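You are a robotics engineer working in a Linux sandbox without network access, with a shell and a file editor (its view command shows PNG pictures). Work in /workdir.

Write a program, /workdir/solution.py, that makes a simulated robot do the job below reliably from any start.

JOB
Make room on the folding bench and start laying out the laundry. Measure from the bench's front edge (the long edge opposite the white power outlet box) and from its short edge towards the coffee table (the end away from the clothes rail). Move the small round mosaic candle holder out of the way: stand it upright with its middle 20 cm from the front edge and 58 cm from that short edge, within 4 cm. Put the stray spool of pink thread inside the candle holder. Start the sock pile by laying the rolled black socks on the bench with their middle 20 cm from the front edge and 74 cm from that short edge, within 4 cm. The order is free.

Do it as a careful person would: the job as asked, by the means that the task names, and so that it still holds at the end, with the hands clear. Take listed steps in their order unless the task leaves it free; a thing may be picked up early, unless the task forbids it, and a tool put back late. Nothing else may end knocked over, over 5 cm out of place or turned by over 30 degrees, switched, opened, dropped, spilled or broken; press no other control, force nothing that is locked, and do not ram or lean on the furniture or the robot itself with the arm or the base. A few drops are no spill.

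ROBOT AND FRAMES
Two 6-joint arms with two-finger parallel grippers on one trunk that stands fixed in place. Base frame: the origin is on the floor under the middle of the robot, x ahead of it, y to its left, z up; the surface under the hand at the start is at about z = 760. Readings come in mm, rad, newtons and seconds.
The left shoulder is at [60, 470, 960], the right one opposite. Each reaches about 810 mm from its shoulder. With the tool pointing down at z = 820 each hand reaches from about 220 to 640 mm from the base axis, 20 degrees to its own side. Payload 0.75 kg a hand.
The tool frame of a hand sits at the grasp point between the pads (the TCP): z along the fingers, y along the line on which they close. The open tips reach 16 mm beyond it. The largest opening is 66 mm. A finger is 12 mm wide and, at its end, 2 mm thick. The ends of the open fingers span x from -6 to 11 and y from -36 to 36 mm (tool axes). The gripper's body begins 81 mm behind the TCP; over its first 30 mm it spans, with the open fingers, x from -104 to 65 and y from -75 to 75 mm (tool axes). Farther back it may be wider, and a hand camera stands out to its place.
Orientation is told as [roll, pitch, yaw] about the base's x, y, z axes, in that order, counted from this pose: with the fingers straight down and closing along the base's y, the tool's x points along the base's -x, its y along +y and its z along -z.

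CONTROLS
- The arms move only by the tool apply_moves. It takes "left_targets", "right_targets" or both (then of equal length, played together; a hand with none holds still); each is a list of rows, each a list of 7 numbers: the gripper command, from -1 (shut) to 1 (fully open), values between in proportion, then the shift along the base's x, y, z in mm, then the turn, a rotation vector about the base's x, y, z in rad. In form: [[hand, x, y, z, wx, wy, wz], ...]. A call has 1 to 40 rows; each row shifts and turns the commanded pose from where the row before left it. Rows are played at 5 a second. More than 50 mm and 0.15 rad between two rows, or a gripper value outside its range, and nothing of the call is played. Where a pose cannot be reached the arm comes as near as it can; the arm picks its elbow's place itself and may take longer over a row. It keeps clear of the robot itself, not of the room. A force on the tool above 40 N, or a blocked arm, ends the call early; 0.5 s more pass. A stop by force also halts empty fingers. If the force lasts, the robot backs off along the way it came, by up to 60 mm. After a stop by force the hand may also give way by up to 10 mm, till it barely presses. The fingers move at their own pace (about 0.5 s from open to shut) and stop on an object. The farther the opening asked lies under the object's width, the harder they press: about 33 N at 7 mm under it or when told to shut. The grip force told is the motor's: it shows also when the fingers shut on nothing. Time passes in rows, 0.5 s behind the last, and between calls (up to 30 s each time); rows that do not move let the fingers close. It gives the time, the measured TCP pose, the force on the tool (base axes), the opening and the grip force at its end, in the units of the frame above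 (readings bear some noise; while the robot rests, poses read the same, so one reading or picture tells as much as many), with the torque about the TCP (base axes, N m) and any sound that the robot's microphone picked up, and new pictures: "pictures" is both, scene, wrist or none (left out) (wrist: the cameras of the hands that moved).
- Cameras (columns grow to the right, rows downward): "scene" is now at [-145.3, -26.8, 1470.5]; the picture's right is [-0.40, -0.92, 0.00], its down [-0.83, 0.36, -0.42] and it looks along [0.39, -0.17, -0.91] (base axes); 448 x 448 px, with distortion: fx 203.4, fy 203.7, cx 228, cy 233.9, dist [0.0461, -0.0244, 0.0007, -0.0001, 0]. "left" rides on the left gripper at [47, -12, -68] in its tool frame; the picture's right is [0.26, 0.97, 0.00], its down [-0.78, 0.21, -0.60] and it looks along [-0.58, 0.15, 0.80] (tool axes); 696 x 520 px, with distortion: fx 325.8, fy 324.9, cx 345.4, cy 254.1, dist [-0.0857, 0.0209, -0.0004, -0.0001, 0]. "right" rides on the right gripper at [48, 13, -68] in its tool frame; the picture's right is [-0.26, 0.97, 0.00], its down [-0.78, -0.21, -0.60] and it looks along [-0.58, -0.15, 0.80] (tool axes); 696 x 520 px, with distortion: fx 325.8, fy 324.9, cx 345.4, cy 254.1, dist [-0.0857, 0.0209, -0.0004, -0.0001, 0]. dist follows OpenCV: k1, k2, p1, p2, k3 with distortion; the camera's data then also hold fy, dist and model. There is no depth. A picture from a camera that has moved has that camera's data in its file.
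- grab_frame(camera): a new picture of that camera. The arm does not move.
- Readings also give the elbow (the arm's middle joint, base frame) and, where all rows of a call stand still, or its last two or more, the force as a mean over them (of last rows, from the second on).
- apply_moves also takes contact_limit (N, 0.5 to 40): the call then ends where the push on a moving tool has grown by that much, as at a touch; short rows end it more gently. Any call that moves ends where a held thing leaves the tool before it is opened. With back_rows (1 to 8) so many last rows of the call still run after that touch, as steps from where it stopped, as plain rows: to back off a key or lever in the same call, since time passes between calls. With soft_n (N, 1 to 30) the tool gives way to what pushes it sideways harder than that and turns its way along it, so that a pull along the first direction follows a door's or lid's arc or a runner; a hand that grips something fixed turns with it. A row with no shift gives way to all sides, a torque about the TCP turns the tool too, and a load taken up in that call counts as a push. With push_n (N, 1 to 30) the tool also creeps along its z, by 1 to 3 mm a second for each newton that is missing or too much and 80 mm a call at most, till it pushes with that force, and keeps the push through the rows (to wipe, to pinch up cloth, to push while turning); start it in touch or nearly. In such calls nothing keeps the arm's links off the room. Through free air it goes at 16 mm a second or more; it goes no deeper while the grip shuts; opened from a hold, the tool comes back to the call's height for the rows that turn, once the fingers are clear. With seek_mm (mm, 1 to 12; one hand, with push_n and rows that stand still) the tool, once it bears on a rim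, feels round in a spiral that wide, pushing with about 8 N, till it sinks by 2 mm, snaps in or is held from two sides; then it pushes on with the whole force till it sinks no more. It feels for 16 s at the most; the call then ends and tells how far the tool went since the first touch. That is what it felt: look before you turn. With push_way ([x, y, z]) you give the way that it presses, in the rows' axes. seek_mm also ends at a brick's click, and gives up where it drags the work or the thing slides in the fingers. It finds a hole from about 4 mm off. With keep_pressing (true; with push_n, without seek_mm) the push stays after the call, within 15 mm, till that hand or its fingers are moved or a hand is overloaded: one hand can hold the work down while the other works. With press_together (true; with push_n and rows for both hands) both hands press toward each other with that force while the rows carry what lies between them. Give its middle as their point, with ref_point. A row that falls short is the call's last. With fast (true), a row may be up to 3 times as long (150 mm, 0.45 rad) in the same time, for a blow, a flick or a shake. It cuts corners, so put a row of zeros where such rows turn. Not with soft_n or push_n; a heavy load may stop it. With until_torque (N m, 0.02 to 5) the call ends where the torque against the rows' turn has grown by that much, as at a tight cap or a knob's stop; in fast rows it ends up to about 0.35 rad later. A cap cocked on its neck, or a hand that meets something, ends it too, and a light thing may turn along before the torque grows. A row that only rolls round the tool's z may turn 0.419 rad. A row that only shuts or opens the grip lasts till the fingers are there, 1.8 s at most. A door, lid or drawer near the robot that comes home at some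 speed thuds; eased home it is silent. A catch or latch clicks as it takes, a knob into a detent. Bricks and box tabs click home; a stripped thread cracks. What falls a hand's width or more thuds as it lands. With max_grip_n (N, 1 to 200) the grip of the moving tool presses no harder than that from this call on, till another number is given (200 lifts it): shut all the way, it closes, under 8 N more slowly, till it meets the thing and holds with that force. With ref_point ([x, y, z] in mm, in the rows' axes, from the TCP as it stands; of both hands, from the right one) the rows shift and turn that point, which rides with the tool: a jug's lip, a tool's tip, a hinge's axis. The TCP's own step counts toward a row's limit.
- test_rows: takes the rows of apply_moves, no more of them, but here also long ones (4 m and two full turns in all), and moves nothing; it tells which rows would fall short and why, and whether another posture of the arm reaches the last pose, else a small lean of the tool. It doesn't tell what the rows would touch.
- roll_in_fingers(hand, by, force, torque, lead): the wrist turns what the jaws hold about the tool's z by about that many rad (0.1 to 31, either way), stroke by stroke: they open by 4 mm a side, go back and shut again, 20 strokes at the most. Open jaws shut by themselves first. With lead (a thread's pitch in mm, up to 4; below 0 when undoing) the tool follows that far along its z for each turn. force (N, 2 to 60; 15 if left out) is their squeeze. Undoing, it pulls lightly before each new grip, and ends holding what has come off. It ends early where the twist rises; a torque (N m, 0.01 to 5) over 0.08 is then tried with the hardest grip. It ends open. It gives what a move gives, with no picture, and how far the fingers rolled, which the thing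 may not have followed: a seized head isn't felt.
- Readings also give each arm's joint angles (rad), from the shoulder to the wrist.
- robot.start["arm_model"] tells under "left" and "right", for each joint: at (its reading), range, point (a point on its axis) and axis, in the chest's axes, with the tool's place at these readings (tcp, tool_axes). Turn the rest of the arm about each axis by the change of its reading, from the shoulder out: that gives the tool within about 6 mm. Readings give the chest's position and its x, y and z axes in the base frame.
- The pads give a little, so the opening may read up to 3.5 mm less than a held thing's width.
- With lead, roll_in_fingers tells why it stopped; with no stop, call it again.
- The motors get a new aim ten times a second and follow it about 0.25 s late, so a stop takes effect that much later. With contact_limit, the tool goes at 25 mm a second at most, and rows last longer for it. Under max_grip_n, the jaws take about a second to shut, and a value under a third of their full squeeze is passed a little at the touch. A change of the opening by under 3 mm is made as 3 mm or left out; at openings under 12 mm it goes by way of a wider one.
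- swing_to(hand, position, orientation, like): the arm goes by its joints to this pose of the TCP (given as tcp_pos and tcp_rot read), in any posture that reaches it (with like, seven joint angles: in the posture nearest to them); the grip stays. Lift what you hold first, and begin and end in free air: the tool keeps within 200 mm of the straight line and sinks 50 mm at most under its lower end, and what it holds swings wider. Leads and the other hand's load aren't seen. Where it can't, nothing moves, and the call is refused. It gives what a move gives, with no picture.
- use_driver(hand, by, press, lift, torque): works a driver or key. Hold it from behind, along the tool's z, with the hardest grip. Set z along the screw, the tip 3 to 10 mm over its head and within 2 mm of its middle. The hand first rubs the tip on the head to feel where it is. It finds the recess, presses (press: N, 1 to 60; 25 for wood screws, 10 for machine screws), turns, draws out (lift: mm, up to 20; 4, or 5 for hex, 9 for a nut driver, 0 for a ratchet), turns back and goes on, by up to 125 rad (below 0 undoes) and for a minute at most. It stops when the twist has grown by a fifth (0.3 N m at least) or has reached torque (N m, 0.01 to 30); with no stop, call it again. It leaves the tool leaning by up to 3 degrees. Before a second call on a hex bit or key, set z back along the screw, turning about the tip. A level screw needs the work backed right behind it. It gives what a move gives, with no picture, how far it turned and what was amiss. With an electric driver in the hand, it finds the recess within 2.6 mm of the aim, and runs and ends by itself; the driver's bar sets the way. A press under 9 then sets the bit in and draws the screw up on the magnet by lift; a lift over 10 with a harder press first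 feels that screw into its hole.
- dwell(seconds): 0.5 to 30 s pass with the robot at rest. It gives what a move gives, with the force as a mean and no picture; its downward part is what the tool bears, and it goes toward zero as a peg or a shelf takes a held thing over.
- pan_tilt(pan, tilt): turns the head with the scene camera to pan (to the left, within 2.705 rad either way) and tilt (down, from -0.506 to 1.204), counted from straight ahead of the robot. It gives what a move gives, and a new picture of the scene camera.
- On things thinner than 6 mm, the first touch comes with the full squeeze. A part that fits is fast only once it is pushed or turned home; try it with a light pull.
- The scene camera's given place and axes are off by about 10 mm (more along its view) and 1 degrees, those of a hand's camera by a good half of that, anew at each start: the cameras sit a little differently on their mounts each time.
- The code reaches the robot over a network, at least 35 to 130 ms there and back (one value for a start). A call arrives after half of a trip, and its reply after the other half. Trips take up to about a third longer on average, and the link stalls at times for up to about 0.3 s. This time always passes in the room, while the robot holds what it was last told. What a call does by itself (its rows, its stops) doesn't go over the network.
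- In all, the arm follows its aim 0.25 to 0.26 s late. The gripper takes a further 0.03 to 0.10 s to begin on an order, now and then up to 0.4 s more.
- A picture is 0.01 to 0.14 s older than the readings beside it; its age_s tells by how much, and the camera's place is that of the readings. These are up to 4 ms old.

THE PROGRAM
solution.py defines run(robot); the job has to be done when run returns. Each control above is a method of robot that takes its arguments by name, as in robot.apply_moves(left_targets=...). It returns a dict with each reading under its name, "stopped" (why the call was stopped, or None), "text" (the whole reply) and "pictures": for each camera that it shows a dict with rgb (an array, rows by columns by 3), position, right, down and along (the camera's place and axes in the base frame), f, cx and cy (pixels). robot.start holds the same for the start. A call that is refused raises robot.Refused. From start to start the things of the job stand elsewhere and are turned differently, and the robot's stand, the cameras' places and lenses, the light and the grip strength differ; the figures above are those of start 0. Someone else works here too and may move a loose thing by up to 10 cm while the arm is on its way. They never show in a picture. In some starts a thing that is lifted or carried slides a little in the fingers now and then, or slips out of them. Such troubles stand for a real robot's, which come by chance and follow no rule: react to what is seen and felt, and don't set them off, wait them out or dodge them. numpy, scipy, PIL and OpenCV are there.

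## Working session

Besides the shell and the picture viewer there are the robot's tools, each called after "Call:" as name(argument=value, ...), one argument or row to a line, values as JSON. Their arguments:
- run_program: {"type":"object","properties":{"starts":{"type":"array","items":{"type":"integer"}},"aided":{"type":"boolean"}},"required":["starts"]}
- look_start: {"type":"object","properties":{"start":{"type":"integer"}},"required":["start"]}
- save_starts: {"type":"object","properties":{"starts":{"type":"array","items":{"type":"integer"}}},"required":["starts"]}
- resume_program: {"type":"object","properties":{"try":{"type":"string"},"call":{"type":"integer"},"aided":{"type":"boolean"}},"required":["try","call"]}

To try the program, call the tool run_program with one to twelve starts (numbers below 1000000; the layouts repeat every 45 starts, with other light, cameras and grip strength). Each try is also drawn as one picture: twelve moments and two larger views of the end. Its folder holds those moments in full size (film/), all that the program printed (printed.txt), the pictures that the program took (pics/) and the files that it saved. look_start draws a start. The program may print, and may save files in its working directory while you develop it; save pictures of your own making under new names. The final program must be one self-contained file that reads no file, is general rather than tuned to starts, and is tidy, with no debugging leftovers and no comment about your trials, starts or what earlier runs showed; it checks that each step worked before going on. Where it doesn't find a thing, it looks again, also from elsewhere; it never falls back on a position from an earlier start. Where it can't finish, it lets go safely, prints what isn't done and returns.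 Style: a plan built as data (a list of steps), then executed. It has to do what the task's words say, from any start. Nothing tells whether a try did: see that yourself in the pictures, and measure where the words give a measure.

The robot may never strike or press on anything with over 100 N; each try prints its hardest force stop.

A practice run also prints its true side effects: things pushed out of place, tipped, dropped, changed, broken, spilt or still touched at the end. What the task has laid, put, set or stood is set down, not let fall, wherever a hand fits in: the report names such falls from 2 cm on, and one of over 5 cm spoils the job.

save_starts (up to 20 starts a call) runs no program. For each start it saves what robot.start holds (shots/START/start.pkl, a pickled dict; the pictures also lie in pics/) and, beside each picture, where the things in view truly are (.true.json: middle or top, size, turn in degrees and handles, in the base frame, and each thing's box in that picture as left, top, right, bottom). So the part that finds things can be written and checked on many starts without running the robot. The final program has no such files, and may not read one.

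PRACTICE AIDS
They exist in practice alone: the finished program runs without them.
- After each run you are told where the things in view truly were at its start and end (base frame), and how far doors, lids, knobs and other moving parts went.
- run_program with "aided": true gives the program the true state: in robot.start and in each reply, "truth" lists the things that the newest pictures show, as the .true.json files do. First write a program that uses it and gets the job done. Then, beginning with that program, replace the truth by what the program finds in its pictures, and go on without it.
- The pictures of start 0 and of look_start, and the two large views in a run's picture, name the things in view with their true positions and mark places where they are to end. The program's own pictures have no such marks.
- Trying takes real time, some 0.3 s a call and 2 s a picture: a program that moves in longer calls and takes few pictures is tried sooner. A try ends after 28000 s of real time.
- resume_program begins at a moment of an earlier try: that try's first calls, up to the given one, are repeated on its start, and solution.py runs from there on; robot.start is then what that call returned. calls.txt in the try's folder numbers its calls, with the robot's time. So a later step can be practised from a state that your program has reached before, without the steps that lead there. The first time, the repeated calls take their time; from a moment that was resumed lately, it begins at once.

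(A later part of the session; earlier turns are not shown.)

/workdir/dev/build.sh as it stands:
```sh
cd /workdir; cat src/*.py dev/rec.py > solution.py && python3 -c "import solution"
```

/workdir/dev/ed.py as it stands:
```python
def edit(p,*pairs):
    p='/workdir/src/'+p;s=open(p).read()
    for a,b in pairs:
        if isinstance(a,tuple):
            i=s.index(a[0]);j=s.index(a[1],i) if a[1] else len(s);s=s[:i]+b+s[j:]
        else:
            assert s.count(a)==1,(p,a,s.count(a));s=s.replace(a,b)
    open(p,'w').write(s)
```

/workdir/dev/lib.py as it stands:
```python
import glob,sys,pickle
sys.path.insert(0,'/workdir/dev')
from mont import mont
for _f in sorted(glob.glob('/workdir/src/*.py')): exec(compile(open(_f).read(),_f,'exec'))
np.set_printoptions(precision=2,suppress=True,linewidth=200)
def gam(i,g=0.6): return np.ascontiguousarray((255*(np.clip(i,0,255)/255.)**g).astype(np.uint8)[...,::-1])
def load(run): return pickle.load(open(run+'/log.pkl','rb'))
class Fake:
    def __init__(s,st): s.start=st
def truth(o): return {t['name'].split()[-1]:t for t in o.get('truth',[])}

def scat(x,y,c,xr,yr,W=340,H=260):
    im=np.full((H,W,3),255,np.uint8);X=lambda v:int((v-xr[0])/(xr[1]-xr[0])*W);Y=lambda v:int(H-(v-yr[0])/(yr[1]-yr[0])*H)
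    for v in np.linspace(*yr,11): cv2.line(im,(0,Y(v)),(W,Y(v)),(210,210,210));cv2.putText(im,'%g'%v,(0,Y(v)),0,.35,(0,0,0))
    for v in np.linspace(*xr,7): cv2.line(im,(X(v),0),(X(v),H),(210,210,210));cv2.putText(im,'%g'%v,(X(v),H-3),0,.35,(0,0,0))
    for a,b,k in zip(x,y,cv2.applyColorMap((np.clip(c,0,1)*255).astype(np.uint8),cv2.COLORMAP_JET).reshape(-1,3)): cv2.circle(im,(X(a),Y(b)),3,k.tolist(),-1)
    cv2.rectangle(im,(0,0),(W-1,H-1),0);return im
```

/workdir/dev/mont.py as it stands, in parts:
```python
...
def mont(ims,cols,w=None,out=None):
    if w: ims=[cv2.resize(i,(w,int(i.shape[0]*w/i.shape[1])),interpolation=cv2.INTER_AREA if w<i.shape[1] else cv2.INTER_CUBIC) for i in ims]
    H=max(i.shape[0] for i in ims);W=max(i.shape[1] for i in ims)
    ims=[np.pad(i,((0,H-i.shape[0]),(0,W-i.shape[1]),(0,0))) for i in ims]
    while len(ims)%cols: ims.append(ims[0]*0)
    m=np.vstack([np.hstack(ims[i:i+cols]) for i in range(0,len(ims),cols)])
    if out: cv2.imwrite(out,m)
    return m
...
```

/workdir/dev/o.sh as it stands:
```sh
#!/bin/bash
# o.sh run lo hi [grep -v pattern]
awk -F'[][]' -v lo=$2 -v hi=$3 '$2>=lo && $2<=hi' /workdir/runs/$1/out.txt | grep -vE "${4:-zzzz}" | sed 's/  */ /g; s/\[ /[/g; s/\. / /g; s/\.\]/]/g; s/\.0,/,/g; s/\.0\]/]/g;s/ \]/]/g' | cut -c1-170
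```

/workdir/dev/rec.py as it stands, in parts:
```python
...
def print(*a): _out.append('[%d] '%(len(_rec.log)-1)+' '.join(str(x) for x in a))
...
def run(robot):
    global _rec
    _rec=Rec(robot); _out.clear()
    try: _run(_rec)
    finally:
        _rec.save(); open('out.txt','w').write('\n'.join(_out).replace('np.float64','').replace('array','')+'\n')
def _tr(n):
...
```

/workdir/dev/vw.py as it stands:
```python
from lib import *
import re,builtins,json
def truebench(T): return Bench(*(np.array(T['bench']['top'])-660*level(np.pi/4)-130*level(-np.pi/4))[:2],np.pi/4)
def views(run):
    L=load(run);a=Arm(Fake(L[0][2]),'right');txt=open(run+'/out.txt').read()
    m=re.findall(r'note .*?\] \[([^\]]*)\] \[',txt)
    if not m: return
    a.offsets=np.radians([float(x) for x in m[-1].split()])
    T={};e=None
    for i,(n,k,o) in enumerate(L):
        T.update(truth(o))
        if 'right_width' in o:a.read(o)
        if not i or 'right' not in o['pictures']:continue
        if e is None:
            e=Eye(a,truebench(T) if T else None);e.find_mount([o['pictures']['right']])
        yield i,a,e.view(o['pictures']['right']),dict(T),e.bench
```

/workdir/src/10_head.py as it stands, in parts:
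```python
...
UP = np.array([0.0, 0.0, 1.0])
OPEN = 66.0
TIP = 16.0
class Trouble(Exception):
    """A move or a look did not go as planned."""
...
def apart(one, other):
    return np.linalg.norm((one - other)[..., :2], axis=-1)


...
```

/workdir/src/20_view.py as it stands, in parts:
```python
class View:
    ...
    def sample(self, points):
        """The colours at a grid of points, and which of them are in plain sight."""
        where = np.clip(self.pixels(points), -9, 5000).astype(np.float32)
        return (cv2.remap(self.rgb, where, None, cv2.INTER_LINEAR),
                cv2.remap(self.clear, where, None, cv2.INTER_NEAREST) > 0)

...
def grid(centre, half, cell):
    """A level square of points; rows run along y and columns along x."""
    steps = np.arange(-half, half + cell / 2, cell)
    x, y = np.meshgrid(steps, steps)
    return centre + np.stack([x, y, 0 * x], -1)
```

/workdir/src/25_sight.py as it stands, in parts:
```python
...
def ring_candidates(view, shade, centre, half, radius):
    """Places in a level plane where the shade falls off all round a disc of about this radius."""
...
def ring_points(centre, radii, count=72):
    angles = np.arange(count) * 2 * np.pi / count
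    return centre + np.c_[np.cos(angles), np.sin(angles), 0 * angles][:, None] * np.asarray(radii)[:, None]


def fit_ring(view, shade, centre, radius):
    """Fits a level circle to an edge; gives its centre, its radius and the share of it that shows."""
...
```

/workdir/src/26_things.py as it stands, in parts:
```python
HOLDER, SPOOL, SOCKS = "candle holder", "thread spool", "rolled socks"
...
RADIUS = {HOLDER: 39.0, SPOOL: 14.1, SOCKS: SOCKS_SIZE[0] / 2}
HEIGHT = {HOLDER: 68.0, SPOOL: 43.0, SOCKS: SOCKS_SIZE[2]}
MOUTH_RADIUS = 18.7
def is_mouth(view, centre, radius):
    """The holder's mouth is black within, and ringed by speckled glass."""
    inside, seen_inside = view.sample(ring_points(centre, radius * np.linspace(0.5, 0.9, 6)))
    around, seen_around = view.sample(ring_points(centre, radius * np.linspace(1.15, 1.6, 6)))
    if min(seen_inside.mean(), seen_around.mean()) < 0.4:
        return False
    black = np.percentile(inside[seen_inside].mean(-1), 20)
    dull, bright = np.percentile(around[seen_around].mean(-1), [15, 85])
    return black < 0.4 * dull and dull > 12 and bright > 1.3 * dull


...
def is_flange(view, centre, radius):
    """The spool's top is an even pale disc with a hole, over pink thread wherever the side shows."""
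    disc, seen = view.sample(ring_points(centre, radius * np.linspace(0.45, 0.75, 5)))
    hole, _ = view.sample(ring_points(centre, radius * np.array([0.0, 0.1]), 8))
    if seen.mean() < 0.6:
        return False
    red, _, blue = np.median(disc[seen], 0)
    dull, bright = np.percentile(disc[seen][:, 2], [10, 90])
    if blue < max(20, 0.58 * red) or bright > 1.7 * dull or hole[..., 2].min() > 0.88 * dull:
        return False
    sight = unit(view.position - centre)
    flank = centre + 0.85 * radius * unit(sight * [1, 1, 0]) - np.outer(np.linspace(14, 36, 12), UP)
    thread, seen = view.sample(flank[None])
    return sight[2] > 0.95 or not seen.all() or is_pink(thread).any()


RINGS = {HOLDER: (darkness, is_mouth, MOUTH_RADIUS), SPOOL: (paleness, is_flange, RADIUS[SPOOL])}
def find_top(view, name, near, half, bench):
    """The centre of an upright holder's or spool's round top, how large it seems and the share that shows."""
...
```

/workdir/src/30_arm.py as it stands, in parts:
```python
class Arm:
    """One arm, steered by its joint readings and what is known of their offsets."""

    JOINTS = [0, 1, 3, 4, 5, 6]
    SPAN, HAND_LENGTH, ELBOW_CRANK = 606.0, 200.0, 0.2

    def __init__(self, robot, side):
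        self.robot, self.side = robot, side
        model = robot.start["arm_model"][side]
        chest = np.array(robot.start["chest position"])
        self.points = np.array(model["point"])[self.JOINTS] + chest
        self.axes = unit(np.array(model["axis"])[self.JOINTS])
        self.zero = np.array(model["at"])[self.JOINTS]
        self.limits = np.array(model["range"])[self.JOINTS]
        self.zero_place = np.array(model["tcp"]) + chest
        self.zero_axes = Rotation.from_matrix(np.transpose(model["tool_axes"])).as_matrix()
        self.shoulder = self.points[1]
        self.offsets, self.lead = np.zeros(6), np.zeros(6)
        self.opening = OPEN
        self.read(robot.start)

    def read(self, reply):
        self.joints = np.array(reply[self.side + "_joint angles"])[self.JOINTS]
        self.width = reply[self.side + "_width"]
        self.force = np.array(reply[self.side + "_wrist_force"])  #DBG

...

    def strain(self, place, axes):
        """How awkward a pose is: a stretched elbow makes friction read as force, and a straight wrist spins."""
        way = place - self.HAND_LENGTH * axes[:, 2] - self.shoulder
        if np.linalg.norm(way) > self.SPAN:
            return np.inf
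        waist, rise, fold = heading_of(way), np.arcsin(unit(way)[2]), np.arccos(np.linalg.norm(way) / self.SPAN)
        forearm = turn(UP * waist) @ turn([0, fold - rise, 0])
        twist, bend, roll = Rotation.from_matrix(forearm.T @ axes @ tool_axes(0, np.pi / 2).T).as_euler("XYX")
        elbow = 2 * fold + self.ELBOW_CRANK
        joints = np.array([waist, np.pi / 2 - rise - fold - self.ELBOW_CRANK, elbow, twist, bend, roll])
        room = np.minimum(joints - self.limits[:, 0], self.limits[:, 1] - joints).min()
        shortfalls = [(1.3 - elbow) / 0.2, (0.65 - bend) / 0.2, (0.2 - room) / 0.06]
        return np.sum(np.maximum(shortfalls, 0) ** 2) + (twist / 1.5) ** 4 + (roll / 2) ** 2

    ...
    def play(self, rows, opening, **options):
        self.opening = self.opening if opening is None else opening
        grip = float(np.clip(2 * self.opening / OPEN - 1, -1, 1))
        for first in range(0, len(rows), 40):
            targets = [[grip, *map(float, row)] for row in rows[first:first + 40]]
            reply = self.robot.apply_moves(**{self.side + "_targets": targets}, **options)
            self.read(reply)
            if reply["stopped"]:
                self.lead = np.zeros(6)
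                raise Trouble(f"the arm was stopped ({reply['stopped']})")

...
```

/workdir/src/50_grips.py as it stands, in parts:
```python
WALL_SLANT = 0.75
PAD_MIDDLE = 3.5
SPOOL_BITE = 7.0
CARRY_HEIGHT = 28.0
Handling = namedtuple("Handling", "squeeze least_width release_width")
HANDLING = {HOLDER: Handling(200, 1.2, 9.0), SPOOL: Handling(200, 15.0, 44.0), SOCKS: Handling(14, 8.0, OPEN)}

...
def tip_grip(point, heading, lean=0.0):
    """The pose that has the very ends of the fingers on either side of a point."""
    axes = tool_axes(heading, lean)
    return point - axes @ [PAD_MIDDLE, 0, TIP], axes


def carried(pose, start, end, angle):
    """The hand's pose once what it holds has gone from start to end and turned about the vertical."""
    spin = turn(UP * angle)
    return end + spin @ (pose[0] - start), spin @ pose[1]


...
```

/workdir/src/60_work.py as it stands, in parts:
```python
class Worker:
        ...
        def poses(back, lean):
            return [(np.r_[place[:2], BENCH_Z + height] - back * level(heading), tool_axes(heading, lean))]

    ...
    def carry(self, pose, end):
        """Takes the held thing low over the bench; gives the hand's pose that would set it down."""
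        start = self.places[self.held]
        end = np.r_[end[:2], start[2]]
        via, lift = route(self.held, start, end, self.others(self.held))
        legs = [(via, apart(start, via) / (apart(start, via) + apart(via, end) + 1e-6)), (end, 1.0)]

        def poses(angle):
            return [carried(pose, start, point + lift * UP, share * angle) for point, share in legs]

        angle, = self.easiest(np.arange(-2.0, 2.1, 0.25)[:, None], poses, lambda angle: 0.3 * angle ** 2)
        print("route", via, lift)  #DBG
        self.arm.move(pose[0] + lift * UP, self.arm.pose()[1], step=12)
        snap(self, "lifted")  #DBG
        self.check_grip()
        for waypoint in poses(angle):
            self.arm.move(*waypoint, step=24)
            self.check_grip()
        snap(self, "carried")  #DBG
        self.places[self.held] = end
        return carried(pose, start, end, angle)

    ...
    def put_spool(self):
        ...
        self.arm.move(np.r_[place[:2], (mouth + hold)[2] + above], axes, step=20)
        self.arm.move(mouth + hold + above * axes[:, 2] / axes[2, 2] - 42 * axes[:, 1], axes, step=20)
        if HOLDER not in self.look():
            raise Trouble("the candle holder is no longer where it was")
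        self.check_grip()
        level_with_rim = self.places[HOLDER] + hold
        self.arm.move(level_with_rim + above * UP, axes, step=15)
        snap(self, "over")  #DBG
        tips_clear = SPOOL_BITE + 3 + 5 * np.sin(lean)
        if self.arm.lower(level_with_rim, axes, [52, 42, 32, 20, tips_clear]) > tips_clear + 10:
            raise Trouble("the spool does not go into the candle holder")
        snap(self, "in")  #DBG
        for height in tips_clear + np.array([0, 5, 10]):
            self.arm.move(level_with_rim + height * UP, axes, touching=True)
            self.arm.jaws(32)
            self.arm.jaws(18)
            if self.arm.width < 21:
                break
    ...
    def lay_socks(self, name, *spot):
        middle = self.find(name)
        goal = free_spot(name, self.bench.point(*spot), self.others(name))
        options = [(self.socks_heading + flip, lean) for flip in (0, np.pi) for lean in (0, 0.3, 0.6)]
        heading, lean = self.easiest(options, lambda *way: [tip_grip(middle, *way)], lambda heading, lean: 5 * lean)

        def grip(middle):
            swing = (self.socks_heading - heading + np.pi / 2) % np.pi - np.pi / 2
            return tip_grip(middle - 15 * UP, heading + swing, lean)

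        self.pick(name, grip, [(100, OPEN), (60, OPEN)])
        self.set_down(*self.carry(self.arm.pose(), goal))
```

```bash
cd /workdir && cat > dev/st.py <<'E'
import re,glob,sys,numpy as np
np.set_printoptions(precision=1,suppress=True)
for r in sorted(glob.glob(f'runs/{sys.argv[1]}_*')):
    t=open(r+'/out.txt').read();S={}
    for m in re.finditer(r'SNAP ([a-z ]+) w ([\d.]+) tcp \[([^\]]*)\] (.*)',t):
        S.setdefault(m[1],[]).append((float(m[2]),np.array(m[3].split(),float),[(np.array(a),b) for a,b in eval('['+m[4].replace(') (','),(')+']')]))
    if 'in' not in S: print(r);continue
    o=[]
    for k in ('over','in'):
        w,p,(h,s,_)=S[k][-1];d=s[0]-h[0];u=(h[0]-[60,-470,0])[:2];u=u/np.linalg.norm(u);o+=[k,np.array([d[:2]@u,d[:2]@[-u[1],u[0]],s[0][2]]),s[1]]
    print(r[9:],*o,'end',S['released'][-1][2][1][1],'| hand',re.findall(r'in hand (.*)',t)[-1],'| holder',[(S[k][0][0],S[k][0][2][0][1],int(S[k][0][2][0][0][2])) for k in('down','open')],'socks',int(S['down'][-1][2][2][0][2]))
E
python3 dev/st.py 010
cat > dev/t36.py <<'E'
from vw import *
N={HOLDER:[0,0],SPOOL:[0,0]}
for run in sorted(glob.glob(f'runs/{sys.argv[1]}_*')):
    for i,a,v,T,B in views(run):
      for name in RINGS:
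        t=T.get(name.split()[-1])
        if not t or t['tilt']>3 or t['foot_top_z'][0]>761 or a.width<14: continue
        c=np.array(t['centre']);c[2]=760+HEIGHT[name];sh,ok,rad=RINGS[name];d=np.linalg.norm(c-v.position)
        vis=v.sample(ring_points(c,[rad*1.3]))[1].mean()
        if d>300 or vis<.97 or 17.3<a.width<28: continue
        N[name][0]+=1
        if find_top(v,name,c,30,B) is None:
            N[name][1]+=1
            print(run[9:],i,name,int(d),a.width,[(round(f[1],1),round(f[2],2),bool(ok(v,*f[:2]))) for f in (fit_ring(v,sh,g,rad) for g in ring_candidates(v,sh,c,30,rad)[:2])].__repr__().replace('np.float64',''))
print(N)
E
python3 dev/t36.py 010
```

```text
start0 over [ -1.4  -0.2 869. ] 1 in [  0.   0. 817.] 1 end 0 | hand [ 3.46 -1.92  8.71] | holder [(3.5, 1, 794), (9.1, 0, 794)] socks 783
start10 over [ -1.  -3. 869.] 0 in [  3.  -1. 818.] 0 end 0 | hand [3.59 0.59 9.02] | holder [(3.1, 0, 794), (8.1, 2, 795)] socks 782
start11 over [  1.6  -1.2 871. ] 0 in [  0.8  -0.6 817. ] 0 end 0 | hand [4.38 1.42 8.35] | holder [(3.3, 2, 795), (8.6, 2, 795)] socks 782
start12 over [  0.8  -0.6 868. ] 0 in [  3.6  -0.1 818. ] 0 end 0 | hand [ 5.21 -0.83  8.96] | holder [(3.1, 1, 794), (8.0, 0, 794)] socks 780
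start13 over [ -1.4  -2.6 865. ] 0 in [  0.   0. 813.] 0 end 0 | hand [1.24 0.72 8.32] | holder [(3.3, 1, 794), (8.6, 0, 794)] socks 781
start15 over [  1.6  -1.2 866. ] 0 in [  3.4   1.1 816. ] 0 end 0 | hand [ 3.22 -1.01  7.37] | holder [(2.9, 1, 794), (7.5, 1, 795)] socks 782
start17 over [  2.8   0.6 870. ] 1 in [  4.4   3.1 819. ] 1 end 87 | hand [ 4.25 -2.49  8.  ] | holder [(3.5, 1, 795), (8.6, 3, 795)] socks 781
start2 over [  0.2  -1.4 868. ] 0 in [  3.6  -0.1 816. ] 0 end 0 | hand [ 3.95 -0.4   9.16] | holder [(3.5, 1, 794), (8.5, 2, 795)] socks 781
start4 over [  1.4   0.4 869. ] 0 in [  1.9   1.2 819. ] 0 end 0 | hand [ 5.25 -0.81 10.49] | holder [(3.0, 4, 796), (9.8, 0, 794)] socks 781
start6 over [  1.  -2. 868.] 2 in [ -0.4  -2.2 818. ] 1 end 0 | hand [ 4.83 -0.33 10.08] | holder [(3.3, 0, 794), (7.0, 2, 795)] socks 782
start7 over [  2.4   2.1 866. ] 0 in [  3.3   1.6 814. ] 0 end 0 | hand [2.48 0.13 9.46] | holder [(3.0, 0, 794), (9.4, 2, 795)] socks 783
start8 over [  0.2  -1.4 868. ] 0 in [  2.2  -0.4 816. ] 0 end 0 | hand [3.98 0.46 8.98] | holder [(3.1, 0, 794), (7.8, 1, 795)] socks 783
start10 61 thread spool 93 47.6 [((14.2), (0.69), False), ((12.3), (0.33), False)]
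start17 49 candle holder 141 65.6 [((18.8), (0.97), False), ((18.8), (0.97), False)]
{'candle holder': [88, 1], 'thread spool': [62, 1]}
```

```bash
cd /workdir && python3 - <<'E'
import re,glob
for r in sorted(glob.glob('runs/010_*')):
    t=open(r+'/out.txt').read();a=t.index('SNAP over');b=t.index('SNAP released')
    a=t.rindex('move',0,a)
    print(r[9:],*[re.sub(' +',' ',x) for x in re.findall(r'move \[.*?\] (\[.*?\])',t[a:b])])
E
cat > dev/t27.py <<'E'
from vw import *
ims=[]
for run,ids,name in (('10',[61],SPOOL),('17',[49],HOLDER)):
    for i,a,v,T,B in views('runs/010_start'+run):
        if i in ids:
            c=np.array(T[name.split()[-1]]['centre']);c[2]=760+HEIGHT[name];sh,ok,rad=RINGS[name]
            f=fit_ring(v,sh,ring_candidates(v,sh,c,30,rad)[0],rad);c,r=f[:2]
            ims.append(gam(v.sample(grid(c,40,.25))[0]))
            for rr in ((0,.1),(.45,.75),(.5,.9),(1.15,1.6)):
                x=v.sample(ring_points(c,r*np.linspace(*rr,6)))[0].reshape(-1,3);print(rr,np.median(x,0),np.percentile(x[:,2],[0,10,90]),np.percentile(x.mean(1),[15,20,85]))
mont(ims,4,320,'view/a.png')
E
python3 dev/t27.py
```

```text
start0 [-1. -0.9 0.1] [ 1.7 0.2 -1.3] [0.8 0.8 1. ] [-0.3 0. 0.7] [0.3 0. 0.6] [0.3 0.1 1.2] [-0.2 0.5 0.7]
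start10 [-1.6 -1.9 -1.2] [0.4 0.6 0.2] [ 0.5 -0.4 0.6] [0.6 0.4 0.6] [0.8 0.1 1.2] [0.8 0.5 1. ] [0.7 0.9 1.1]
start11 [ 0.5 -0.6 1.2] [-0.2 0.2 0.2] [-1. -0.4 0.1] [-1.1 -0.5 -0. ] [-0.6 -0.1 -0. ] [-0.5 -0.1 0.4] [-0.5 -0.1 -0.4]
start12 [-0.8 -1.2 -1.5] [0.9 0.1 1.5] [-1. -0.4 0.2] [ 0.2 -0. -0.1] [-0. -0.7 0.8] [0.7 0.1 0.3] [ 0.4 -0.1 0. ]
start13 [-0. -2.9 -0.8] [1. 1.8 0.7] [-0. 0.2 0.2] [-0.3 -0.2 0.2] [ 0.2 -0.1 -1. ] [ 0.1 0.3 -0.6] [0.4 0.4 0.1]
start15 [ 0.3 -1. -2.7] [0.7 1.2 0.9] [-0.5 0.2 -0.7] [-0.4 0.1 -0.5] [-0.5 0.8 -0.5] [-0.3 1.2 -0.7] [-2. -0.3 -0.8]
start17 [ 0.8 -0.7 -0.9] [0.7 0.5 0.6] [ 0.4 -0. -1.5] [-0.4 0.9 -1. ] [-0.1 0.9 -0.3] [ 0.1 1.1 -0.1] [-1.1 1.5 -0.7]
start2 [-0.3 -1.8 -0.6] [ 0.3 -0.3 -0.3] [0.8 1.4 1.1] [-0.4 0.6 -0. ] [0.2 1.1 0.3] [1. 1.7 0.2] [0.8 0.9 0.3]
start4 [-0.7 -1.1 -0.7] [ 0.4 0.1 -0.4] [ 0.7 -0. 0.2] [-0. -0.6 0.5] [-0.1 -0.1 0.9] [-0.7 -0.4 1.2] [-1.6 -0.8 0.3]
start6 [ 0.1 0.1 -1.6] [0.3 1.4 1.3] [-0. -1.2 0.3] [-1.2 -1.1 -0.1] [-0.6 -2. -1. ] [-1.7 -1.7 -0.3] [-1.3 -1.7 -1. ]
start7 [-0.4 -0.4 0.3] [ 1.1 0.1 -0.1] [ 0.2 0.4 -0.3] [ 0.3 0.9 -0.4] [ 0. 1.1 -0.7] [ 0.9 0. -0.6] [-0.4 0. -1.4]
start8 [ 0.1 -0.4 -0.8] [-0.8 0.2 1.1] [-0.2 0.1 0.6] [-0.2 -0.7 -0.2] [0.6 0.7 0.4] [0.8 0.9 0.5] [ 0. 0.3 -0.4]
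(0, 0.1) [64.62 45.21 45.73] [41.16 43.6  46.86] [50.32 50.63 52.84]
(0.45, 0.75) [92.25 81.71 73.84] [ 53.96  57.41 109.04] [ 67.48  68.54 115.97]
(0.5, 0.9) [95.2  83.87 76.32] [ 53.6   57.86 112.28] [ 67.37  68.95 118.39]
(1.15, 1.6) [94.16 55.4  53.31] [ 4.4  29.38 77.66] [ 34.79  36.07 111.43]
(0, 0.1) [0.82 0.47 0.47] [0.   0.   9.02] [0.04 0.14 5.45]
(0.45, 0.75) [3.99 2.28 1.61] [ 0.    0.16 64.63] [ 1.35  1.55 57.86]
(0.5, 0.9) [3.69 2.11 1.52] [ 0.    0.19 59.29] [ 1.08  1.36 50.21]
(1.15, 1.6) [51.05 35.25 24.37] [ 0.71  5.01 57.86] [11.03 16.06 68.84]
```

View /workdir/view/a.png

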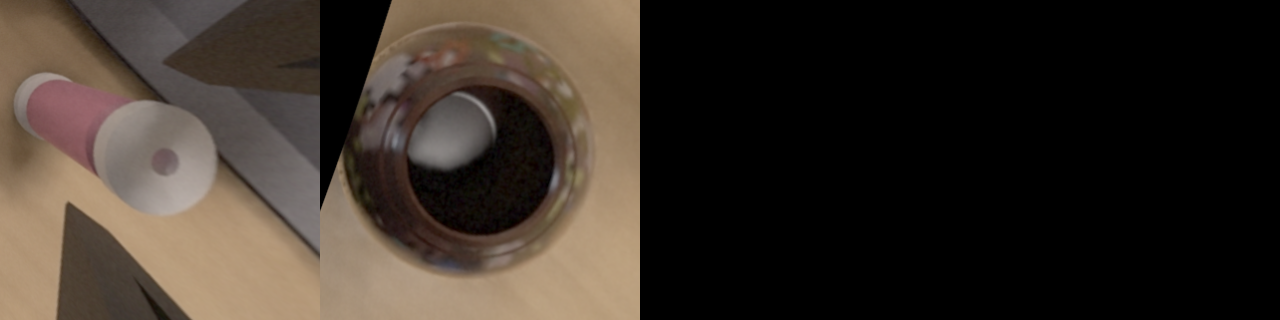

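```bash
cd /workdir && python3 - <<'E'
import sys;sys.path.insert(0,'dev')
from ed import edit
edit('26_things.py',
('SPOOL: 43.0','SPOOL: 41.0'),
('''    dull, bright = np.percentile(around[seen_around].mean(-1), [15, 85])
    return black < 0.4 * dull and dull > 12 and bright > 1.3 * dull''','''    dull, usual, bright = np.percentile(around[seen_around].mean(-1), [15, 35, 85])
    return black < 0.4 * dull and usual > 14 and bright > 1.3 * dull'''),
('''    dull, bright = np.percentile(disc[seen][:, 2], [10, 90])
    if blue < max(20, 0.58 * red) or bright > 1.7 * dull or hole[..., 2].min() > 0.88 * dull:''','''    dull, bright = np.percentile(disc[seen][:, 1], [20, 80])
    if blue < max(20, 0.58 * red) or bright > 2 * dull or hole[..., 1].min() > 0.88 * dull:'''))
edit('30_arm.py',
('''606.0, 200.0, 0.2
''','''606.0, 200.0, 0.2
    DECK_FRONT, DECK_TOP = 175.0, 825.0
'''),
('''        self.opening = OPEN
''','''        self.opening, self.deck_margin = OPEN, 24.0
'''),
('''    def strain(self''','''    def deck_gap(self, place, axes):
        """How far the hand, taken as a cone behind each finger, keeps from the deck that the arms stand on."""
        back = np.linspace(-TIP, 110, 10)
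        spines = place - np.outer(back, axes[:, 2]) + np.array([-35, 35])[:, None, None] * axes[:, 1]
        beyond = np.maximum(spines[..., ::2] - [self.DECK_FRONT, self.DECK_TOP], 0)
        return np.min(np.linalg.norm(beyond, axis=-1) - 13 - 0.38 * back)

    def strain(self'''),
('(0.2 - room) / 0.06]','''(0.2 - room) / 0.06,
                      (self.deck_margin - self.deck_gap(place, axes)) / 5]'''),
('''            if reply["stopped"]:
                self.lead = np.zeros(6)
                raise Trouble(f"the arm was stopped ({reply['stopped']})")''','''            if reply["stopped"] or "out of reach" in reply["text"]:
                self.lead = np.zeros(6)
                raise Trouble(reply["stopped"] or "the arm fell short of a place")'''))
edit('50_grips.py',('WALL_SLANT = 0.75','RELEASE_SLANT = 0.65'),('SPOOL_BITE = 7.0','SPOOL_BITE = 5.0'),('Handling(200, 1.2, 9.0)','Handling(200, 1.2, 10.0)'))
edit('60_work.py',('WALL_SLANT','RELEASE_SLANT'),('tips_clear = SPOOL_BITE + 3 +','tips_clear = SPOOL_BITE + 1.5 +'),
('[52, 42, 32, 20, tips_clear]','[50, 41, 31, 19, tips_clear]'),
('''            return [carried(pose, start, point + lift * UP, share * angle) for point, share in legs]''','''            return [carried(pose, start, point, share * angle) for point, share in legs]'''),
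('''        legs = [(via, apart(start, via) / (apart(start, via) + apart(via, end) + 1e-6)), (end, 1.0)]''','''        part = apart(start, via) / (apart(start, via) + apart(via, end) + 1e-6)
        legs = [(via + lift * UP, part), (end + lift * UP, 1), (end, 1)]'''),
('for waypoint in poses(angle):','for waypoint in poses(angle)[:-1]:'),
('return carried(pose, start, end, angle)','return poses(angle)[-1]'),
('for lean in (0, 0.3, 0.6)]','for lean in np.arange(-0.6, 0.7, 0.1)]'),
('''[tip_grip(middle, *way)], lambda heading, lean: 5 * lean)''','''[tip_grip(middle - 15 * UP, *way)],
                                     lambda heading, lean: 10 * lean ** 2)'''))
E
sh dev/build.sh
```

```text
(no output)
```

Call:
run_program(
  starts=[17,19,20,21,22,23,24,26,27,28,29,30],
  aided=true,
)

```text
start 17: the program ran to its end; ended at 131 s after 105 calls; force stops 0; side effects: none; picture: runs/012_start17/film.png
truly, at the start (base frame, mm): mosaic candle holder middle [491.0, -56.0, 794.0], turned -137.0 degrees; front of the bench top [248.0, -247.0, 760.0], turned -135.0 degrees; thread spool middle [561.0, -114.0, 781.0], turned -8.0 degrees; rolled socks middle [234.0, -201.0, 781.0]; washcloth middle [372.0, -497.0, 766.0], its own corners [[381.0, -330.0, 763.0], [207.0, -568.0, 763.0], [240.0, -535.0, 769.0], [474.0, -363.0, 763.0]], 59% lying open
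truly, at the end (base frame, mm): mosaic candle holder middle [252.0, -348.0, 794.0], turned -98.0 degrees; front of the bench top [248.0, -247.0, 760.0], turned -135.0 degrees; thread spool middle [255.0, -346.0, 786.0], turned 45.0 degrees; rolled socks middle [360.0, -240.0, 781.0]; washcloth middle [372.0, -497.0, 766.0], its own corners [[381.0, -330.0, 763.0], [207.0, -568.0, 763.0], [240.0, -535.0, 769.0], [474.0, -363.0, 763.0]], 59% lying open

start 19: the program ran to its end; ended at 128 s after 106 calls; force stops 0; side effects: none; picture: runs/012_start19/film.png
truly, at the start (base frame, mm): mosaic candle holder middle [453.0, -71.0, 794.0], turned 93.0 degrees; front of the bench top [318.0, -177.0, 760.0], turned -135.0 degrees; thread spool middle [553.0, -163.0, 781.0], turned 177.0 degrees; rolled socks middle [304.0, -130.0, 781.0]
truly, at the end (base frame, mm): mosaic candle holder middle [314.0, -281.0, 794.0], turned 125.0 degrees; front of the bench top [318.0, -177.0, 760.0], turned -135.0 degrees; thread spool middle [316.0, -280.0, 786.0], turned 148.0 degrees; rolled socks middle [427.0, -172.0, 781.0]; washcloth middle [443.0, -426.0, 766.0], its own corners [[452.0, -259.0, 763.0], [277.0, -497.0, 763.0], [311.0, -464.0, 769.0], [544.0, -292.0, 763.0]], 59% lying open

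start 20: the program ran to its end; ended at 147 s after 123 calls; force stops 0; side effects: none; picture: runs/012_start20/film.png
truly, at the start (base frame, mm): mosaic candle holder middle [391.0, -1.0, 794.0], turned -92.0 degrees; front of the bench top [318.0, -177.0, 760.0], turned -135.0 degrees; thread spool middle [553.0, -168.0, 781.0], turned -114.0 degrees; rolled socks middle [304.0, -130.0, 781.0]; washcloth middle [443.0, -426.0, 766.0], its own corners [[452.0, -259.0, 763.0], [277.0, -497.0, 763.0], [311.0, -464.0, 769.0], [544.0, -292.0, 763.0]], 59% lying open
truly, at the end (base frame, mm): mosaic candle holder middle [313.0, -288.0, 794.0], turned -120.0 degrees; front of the bench top [318.0, -177.0, 760.0], turned -135.0 degrees; thread spool middle [315.0, -288.0, 786.0], turned -151.0 degrees; rolled socks middle [425.0, -176.0, 781.0]; washcloth middle [443.0, -426.0, 766.0], its own corners [[452.0, -259.0, 763.0], [277.0, -497.0, 763.0], [311.0, -464.0, 769.0], [544.0, -292.0, 763.0]], 59% lying open

start 21: the program ran to its end; ended at 137 s after 109 calls; force stops 0; side effects: none; picture: runs/012_start21/film.png
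truly, at the start (base frame, mm): mosaic candle holder middle [491.0, 28.0, 794.0], turned 102.0 degrees; front of the bench top [318.0, -177.0, 760.0], turned -135.0 degrees; thread spool middle [464.0, -204.0, 781.0], turned -26.0 degrees; rolled socks middle [304.0, -130.0, 781.0]; washcloth middle [443.0, -426.0, 766.0], its own corners [[452.0, -259.0, 763.0], [277.0, -497.0, 763.0], [311.0, -464.0, 769.0], [544.0, -292.0, 763.0]], 59% lying open
truly, at the end (base frame, mm): mosaic candle holder middle [309.0, -292.0, 794.0], turned 15.0 degrees; front of the bench top [318.0, -177.0, 760.0], turned -135.0 degrees; thread spool middle [308.0, -293.0, 786.0], turned -27.0 degrees; rolled socks middle [426.0, -176.0, 781.0]; washcloth middle [443.0, -426.0, 766.0], its own corners [[452.0, -259.0, 763.0], [277.0, -497.0, 763.0], [311.0, -464.0, 769.0], [544.0, -292.0, 763.0]], 59% lying open

start 22: the program ran to its end; ended at 539 s after 394 calls; force stops 0; side effects: mosaic ball tipped; picture: runs/012_start22/film.png
truly, at the start (base frame, mm): mosaic candle holder middle [320.0, -83.0, 794.0], turned -82.0 degrees; front of the bench top [247.0, -247.0, 760.0], turned -135.0 degrees; thread spool middle [523.0, -144.0, 781.0], turned -76.0 degrees; rolled socks middle [234.0, -201.0, 781.0]; washcloth middle [372.0, -497.0, 766.0], its own corners [[381.0, -330.0, 763.0], [207.0, -568.0, 763.0], [240.0, -535.0, 769.0], [474.0, -363.0, 763.0]], 59% lying open
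truly, at the end (base frame, mm): mosaic candle holder middle [395.0, -136.0, 797.0], turned -99.0 degrees; front of the bench top [247.0, -247.0, 760.0], turned -135.0 degrees; thread spool middle [523.0, -144.0, 781.0], turned -76.0 degrees; rolled socks middle [352.0, -245.0, 781.0]; washcloth middle [372.0, -497.0, 766.0], its own corners [[381.0, -330.0, 763.0], [207.0, -568.0, 763.0], [240.0, -535.0, 769.0], [474.0, -363.0, 763.0]], 59% lying open

start 23: the program ran to its end; ended at 603 s after 444 calls; force stops 0; side effects: mosaic ball tipped; picture: runs/012_start23/film.png
truly, at the start (base frame, mm): mosaic candle holder middle [384.0, -138.0, 794.0], turned 65.0 degrees; front of the bench top [318.0, -247.0, 760.0], turned -135.0 degrees; thread spool middle [571.0, -188.0, 781.0], turned 16.0 degrees; rolled socks middle [304.0, -201.0, 781.0]; washcloth middle [443.0, -497.0, 766.0], its own corners [[452.0, -330.0, 763.0], [277.0, -568.0, 763.0], [311.0, -535.0, 769.0], [544.0, -363.0, 763.0]], 59% lying open
truly, at the end (base frame, mm): mosaic candle holder middle [268.0, -414.0, 798.0], turned 20.0 degrees; front of the bench top [318.0, -247.0, 760.0], turned -135.0 degrees; thread spool middle [571.0, -188.0, 781.0], turned 16.0 degrees; rolled socks middle [423.0, -243.0, 781.0]; washcloth middle [443.0, -497.0, 766.0], its own corners [[452.0, -330.0, 763.0], [277.0, -568.0, 763.0], [311.0, -535.0, 769.0], [544.0, -363.0, 763.0]], 59% lying open

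start 24: the program ran to its end; ended at 126 s after 105 calls; force stops 0; side effects: none; picture: runs/012_start24/film.png
truly, at the start (base frame, mm): mosaic candle holder middle [445.0, 76.0, 794.0], turned -143.0 degrees; front of the bench top [318.0, -177.0, 760.0], turned -135.0 degrees; thread spool middle [523.0, -165.0, 781.0], turned 4.0 degrees; rolled socks middle [304.0, -130.0, 781.0]; washcloth middle [443.0, -426.0, 766.0], its own corners [[452.0, -259.0, 763.0], [277.0, -497.0, 763.0], [311.0, -464.0, 769.0], [544.0, -292.0, 763.0]], 59% lying open
truly, at the end (base frame, mm): mosaic candle holder middle [315.0, -282.0, 794.0], turned -83.0 degrees; front of the bench top [318.0, -177.0, 760.0], turned -135.0 degrees; thread spool middle [317.0, -281.0, 786.0], turned 5.0 degrees; rolled socks middle [437.0, -166.0, 781.0]; washcloth middle [443.0, -426.0, 766.0], its own corners [[452.0, -259.0, 763.0], [277.0, -497.0, 763.0], [311.0, -464.0, 769.0], [544.0, -292.0, 763.0]], 59% lying open

start 26: the program ran to its end; ended at 116 s after 104 calls; force stops 0; side effects: none; picture: runs/012_start26/film.png
truly, at the start (base frame, mm): mosaic candle holder middle [498.0, -102.0, 794.0], turned -92.0 degrees; front of the bench top [247.0, -247.0, 760.0], turned -135.0 degrees; thread spool middle [414.0, -254.0, 781.0], turned -139.0 degrees; rolled socks middle [234.0, -201.0, 781.0]; washcloth middle [372.0, -497.0, 766.0], its own corners [[381.0, -330.0, 763.0], [207.0, -568.0, 763.0], [240.0, -535.0, 769.0], [474.0, -363.0, 763.0]], 59% lying open
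truly, at the end (base frame, mm): mosaic candle holder middle [245.0, -353.0, 794.0], turned -163.0 degrees; front of the bench top [247.0, -247.0, 760.0], turned -135.0 degrees; thread spool middle [245.0, -353.0, 786.0], turned -140.0 degrees; rolled socks middle [336.0, -236.0, 781.0]; washcloth middle [372.0, -497.0, 766.0], its own corners [[381.0, -330.0, 763.0], [207.0, -568.0, 763.0], [240.0, -535.0, 769.0], [474.0, -363.0, 763.0]], 59% lying open

start 27: the program ran to its end; ended at 136 s after 105 calls; force stops 0; side effects: none; picture: runs/012_start27/film.png
truly, at the start (base frame, mm): mosaic candle holder middle [495.0, 4.0, 794.0], turned 137.0 degrees; front of the bench top [354.0, -141.0, 760.0], turned -135.0 degrees; thread spool middle [526.0, -146.0, 781.0], turned -50.0 degrees; rolled socks middle [340.0, -95.0, 781.0]; washcloth middle [478.0, -391.0, 766.0], its own corners [[487.0, -224.0, 763.0], [313.0, -462.0, 763.0], [346.0, -429.0, 769.0], [580.0, -257.0, 763.0]], 59% lying open
truly, at the end (base frame, mm): mosaic candle holder middle [357.0, -256.0, 794.0], turned 79.0 degrees; front of the bench top [354.0, -141.0, 760.0], turned -135.0 degrees; thread spool middle [358.0, -254.0, 786.0], turned -49.0 degrees; rolled socks middle [467.0, -134.0, 781.0]; washcloth middle [478.0, -391.0, 766.0], its own corners [[487.0, -224.0, 763.0], [313.0, -462.0, 763.0], [346.0, -429.0, 769.0], [580.0, -257.0, 763.0]], 59% lying open

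start 28: the program ran to its end; ended at 127 s after 102 calls; force stops 0; side effects: none; picture: runs/012_start28/film.png
truly, at the start (base frame, mm): mosaic candle holder middle [514.0, 32.0, 794.0], turned 168.0 degrees; front of the bench top [354.0, -212.0, 760.0], turned -135.0 degrees; thread spool middle [584.0, -173.0, 781.0], turned -92.0 degrees; rolled socks middle [340.0, -166.0, 781.0]
truly, at the end (base frame, mm): mosaic candle holder middle [355.0, -314.0, 794.0], turned -151.0 degrees; front of the bench top [354.0, -212.0, 760.0], turned -135.0 degrees; thread spool middle [356.0, -314.0, 786.0], turned -120.0 degrees; rolled socks middle [472.0, -210.0, 781.0]; washcloth middle [478.0, -461.0, 766.0], its own corners [[487.0, -295.0, 763.0], [313.0, -533.0, 763.0], [346.0, -499.0, 769.0], [580.0, -328.0, 763.0]], 59% lying open

start 29: the program ran to its end; ended at 143 s after 109 calls; force stops 0; side effects: none; picture: runs/012_start29/film.png
truly, at the start (base frame, mm): mosaic candle holder middle [511.0, -2.0, 794.0], turned 81.0 degrees; front of the bench top [283.0, -212.0, 760.0], turned -135.0 degrees; thread spool middle [477.0, -205.0, 781.0], turned -101.0 degrees; rolled socks middle [269.0, -166.0, 781.0]; washcloth middle [407.0, -461.0, 766.0], its own corners [[416.0, -295.0, 763.0], [242.0, -533.0, 763.0], [276.0, -499.0, 769.0], [509.0, -328.0, 763.0]], 59% lying open
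truly, at the end (base frame, mm): mosaic candle holder middle [268.0, -315.0, 794.0], turned 170.0 degrees; front of the bench top [283.0, -212.0, 760.0], turned -135.0 degrees; thread spool middle [268.0, -315.0, 786.0], turned -101.0 degrees; rolled socks middle [387.0, -207.0, 781.0]; washcloth middle [407.0, -461.0, 766.0], its own corners [[416.0, -295.0, 763.0], [242.0, -533.0, 763.0], [276.0, -499.0, 769.0], [509.0, -328.0, 763.0]], 59% lying open

start 30: the program ran to its end; ended at 319 s after 247 calls; force stops 0; side effects: none; picture: runs/012_start30/film.png
truly, at the start (base frame, mm): mosaic candle holder middle [452.0, 88.0, 794.0], turned 72.0 degrees; front of the bench top [318.0, -177.0, 760.0], turned -135.0 degrees; thread spool middle [560.0, -132.0, 781.0], turned -103.0 degrees; rolled socks middle [304.0, -130.0, 781.0]; washcloth middle [443.0, -426.0, 766.0], its own corners [[452.0, -259.0, 763.0], [277.0, -497.0, 763.0], [311.0, -464.0, 769.0], [544.0, -292.0, 763.0]], 59% lying open
truly, at the end (base frame, mm): mosaic candle holder middle [317.0, -276.0, 794.0], turned 126.0 degrees; front of the bench top [318.0, -177.0, 760.0], turned -135.0 degrees; thread spool middle [421.0, -336.0, 778.0], turned -89.0 degrees; rolled socks middle [433.0, -168.0, 781.0]; washcloth middle [443.0, -426.0, 766.0], its own corners [[452.0, -259.0, 763.0], [277.0, -497.0, 763.0], [311.0, -464.0, 769.0], [544.0, -292.0, 763.0]], 59% lying open
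```

```bash
cd /workdir && grep -HE -m3 "While" runs/012_*/out.txt | cut -c10-230; echo; for s in 22 23; do bash dev/o.sh 012_start$s 16 31 "edge|note|easiest|seen|route"; echo; done
```

```text
start20/out.txt:[23] While trying to stand the candle holder in its place: stopped in row 7 (right hand): the held thing left the tool; the commanded pose is now the measured one
start22/out.txt:[21] While trying to stand the candle holder in its place: stopped in row 5 (right hand): the held thing left the tool; the commanded pose is now the measured one
start22/out.txt:[43] While trying to stand the candle holder in its place: the candle holder cannot be found
start22/out.txt:[63] While trying to stand the candle holder in its place: the candle holder cannot be found
start23/out.txt:[55] While trying to stand the candle holder in its place: the candle holder cannot be found
start23/out.txt:[75] While trying to stand the candle holder in its place: the candle holder cannot be found
start23/out.txt:[95] While trying to stand the candle holder in its place: the candle holder cannot be found
start29/out.txt:[15] While trying to stand the candle holder in its place: the candle holder is no longer where it was
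start30/out.txt:[57] While trying to put the spool into the candle holder: stopped in row 7 (right hand): the held thing left the tool; the commanded pose is now the measured one
start30/out.txt:[80] While trying to put the spool into the candle holder: the thread spool cannot be found
start30/out.txt:[102] While trying to put the spool into the candle holder: the thread spool cannot be found

[16] move [337 -88 827] [0.4 1.4 0.1] [-0.01 0 0] q [1.17 0.57 1.66 -0.7 0.96 0.29] F [-6.2 -11.9 3.2] w 17.1
[17] SNAP at grip w 17.1 tcp [337 -87 827] ([320, -83, 794], 0) ([523, -144, 781], 0) ([234, -201, 781], None)
[19] move [338 -86 855] [-0.2 -1 -0.6] [-0.01 0 -0.01] q [1.17 0.52 1.64 -0.68 1.02 0.24] F [-1 -1.7 -11.5] w 3.2
[20] SNAP lifted w 3.2 tcp [338 -87 854] ([320, -82, 825], 8) ([523, -144, 781], 0) ([234, -201, 781], None)
[21] While trying to stand the candle holder in its place: stopped in row 5 (right hand): the held thing left the tool; the commanded pose is now the measured one
[22] SNAP mishap w 0.0 tcp [362 -180 856] ([393, -135, 797], 49) ([523, -144, 781], 0) ([234, -201, 781], None)
[23] move [345 -169 885] [-0.1 -1.2 -2.4] [-0 0 0] q [1.09 0.36 1.82 -0.68 1.11 0.41] F [0 -1.1 -8.7] w 0.0
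[23] STEP stand the candle holder in its place
[24] move [362 -180 910] [-0.4 0.6 0] [-0 -0 0.01] q [0.76 0.29 1.68 0.01 1.15 -0.03] F [-11.3 -9.5 -1.9] w 65.7
[26] move [362 -180 970] [0.3 -2.7 1.5] [0 -0 -0] q [0.75 0.23 1.57 0.02 1.33 -0.02] F [-0.5 0.2 -8.6] w 65.7
[28] move [363 -164 970] [0.1 0.6 -0.1] [0 -0 -0.01] q [0.79 0.27 1.5 0.02 1.35 -0.01] F [-11.6 -11.5 -4.5] w 65.7
[30] move [416 -111 970] [0.9 1.5 3.1] [-0 -0 0.01] q [0.78 0.43 1.25 0.02 1.29 -0.03] F [-13.3 -11.5 -3.2] w 65.7

[16] move [413 -137 827] [0.1 -0.1 -0.4] [-0.01 0 -0] q [0.98 0.6 1.62 -0.76 1.03 0.33] F [-9 -12.2 3.8] w 17.0
[17] SNAP at grip w 17.0 tcp [413 -137 827] ([384, -138, 794], 0) ([571, -188, 781], 0) ([304, -201, 781], None)
[19] move [414 -136 854] [-1.5 -2.7 -3.1] [-0.02 0.01 -0.01] q [0.98 0.55 1.6 -0.73 1.09 0.27] F [-0.5 -1.8 -10.3] w 2.9
[20] SNAP lifted w 2.9 tcp [412 -139 851] ([383, -139, 822], 8) ([571, -188, 781], 0) ([304, -201, 781], None)
[21] move [438 -252 854] [-0.7 1.1 -1.2] [-0 -0 -0.01] q [0.81 0.43 1.85 -0.86 1.03 0.46] F [11.3 13.2 -7.5] w 2.9
[22] move [333 -368 854] [0.9 0.5 -3.1] [-0 0.01 0] q [0.78 0.14 2.34 -0.85 1.02 0.77] F [8.3 10.9 -8.8] w 2.9
[23] SNAP carried w 2.9 tcp [333 -367 851] ([308, -358, 820], 5) ([571, -188, 781], 0) ([304, -201, 781], None)
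[24] move [333 -368 840] [0.1 -1.2 1] [0 -0 -0] q [0.78 0.17 2.36 -0.88 0.99 0.83] F [1.5 0.7 5.4] w 2.9
[25] move [333 -368 837] [-0.8 -0.8 -0.8] [-0 0 -0] q [0.78 0.19 2.36 -0.89 0.98 0.84] F [-9.1 -8.5 3.4] w 2.9
[26] move [333 -368 834] [-0.5 -0.5 -0.7] [-0 0 -0] q [0.78 0.2 2.36 -0.89 0.97 0.85] F [-5.7 -6.3 4.2] w 2.9
[27] move [333 -368 831] [0.1 1.1 -0.9] [0 -0 0] q [0.78 0.21 2.35 -0.9 0.96 0.86] F [-5.7 -4.7 4.7] w 2.9
[28] move [333 -368 828] [-0.4 -0.2 -1.4] [-0.01 0 -0] q [0.78 0.22 2.36 -0.91 0.96 0.87] F [1.7 3.1 4.8] w 2.9
[29] move [333 -368 825] [0.3 -0.5 1.2] [-0.01 -0 0] q [0.78 0.23 2.36 -0.92 0.96 0.88] F [0.5 1.7 10.7] w 2.9
[30] move [333 -368 822] [1.8 -0.8 4] [-0.01 -0.01 0.01] q [0.78 0.23 2.36 -0.93 0.96 0.89] F [-3.6 -2.7 18.8] w 3.1
[31] move [334 -369 826] [-0.4 -0.6 -0.2] [-0 0 0] q [0.78 0.23 2.36 -0.93 0.96 0.89] F [0.5 1.5 9.2] w 3.1
```

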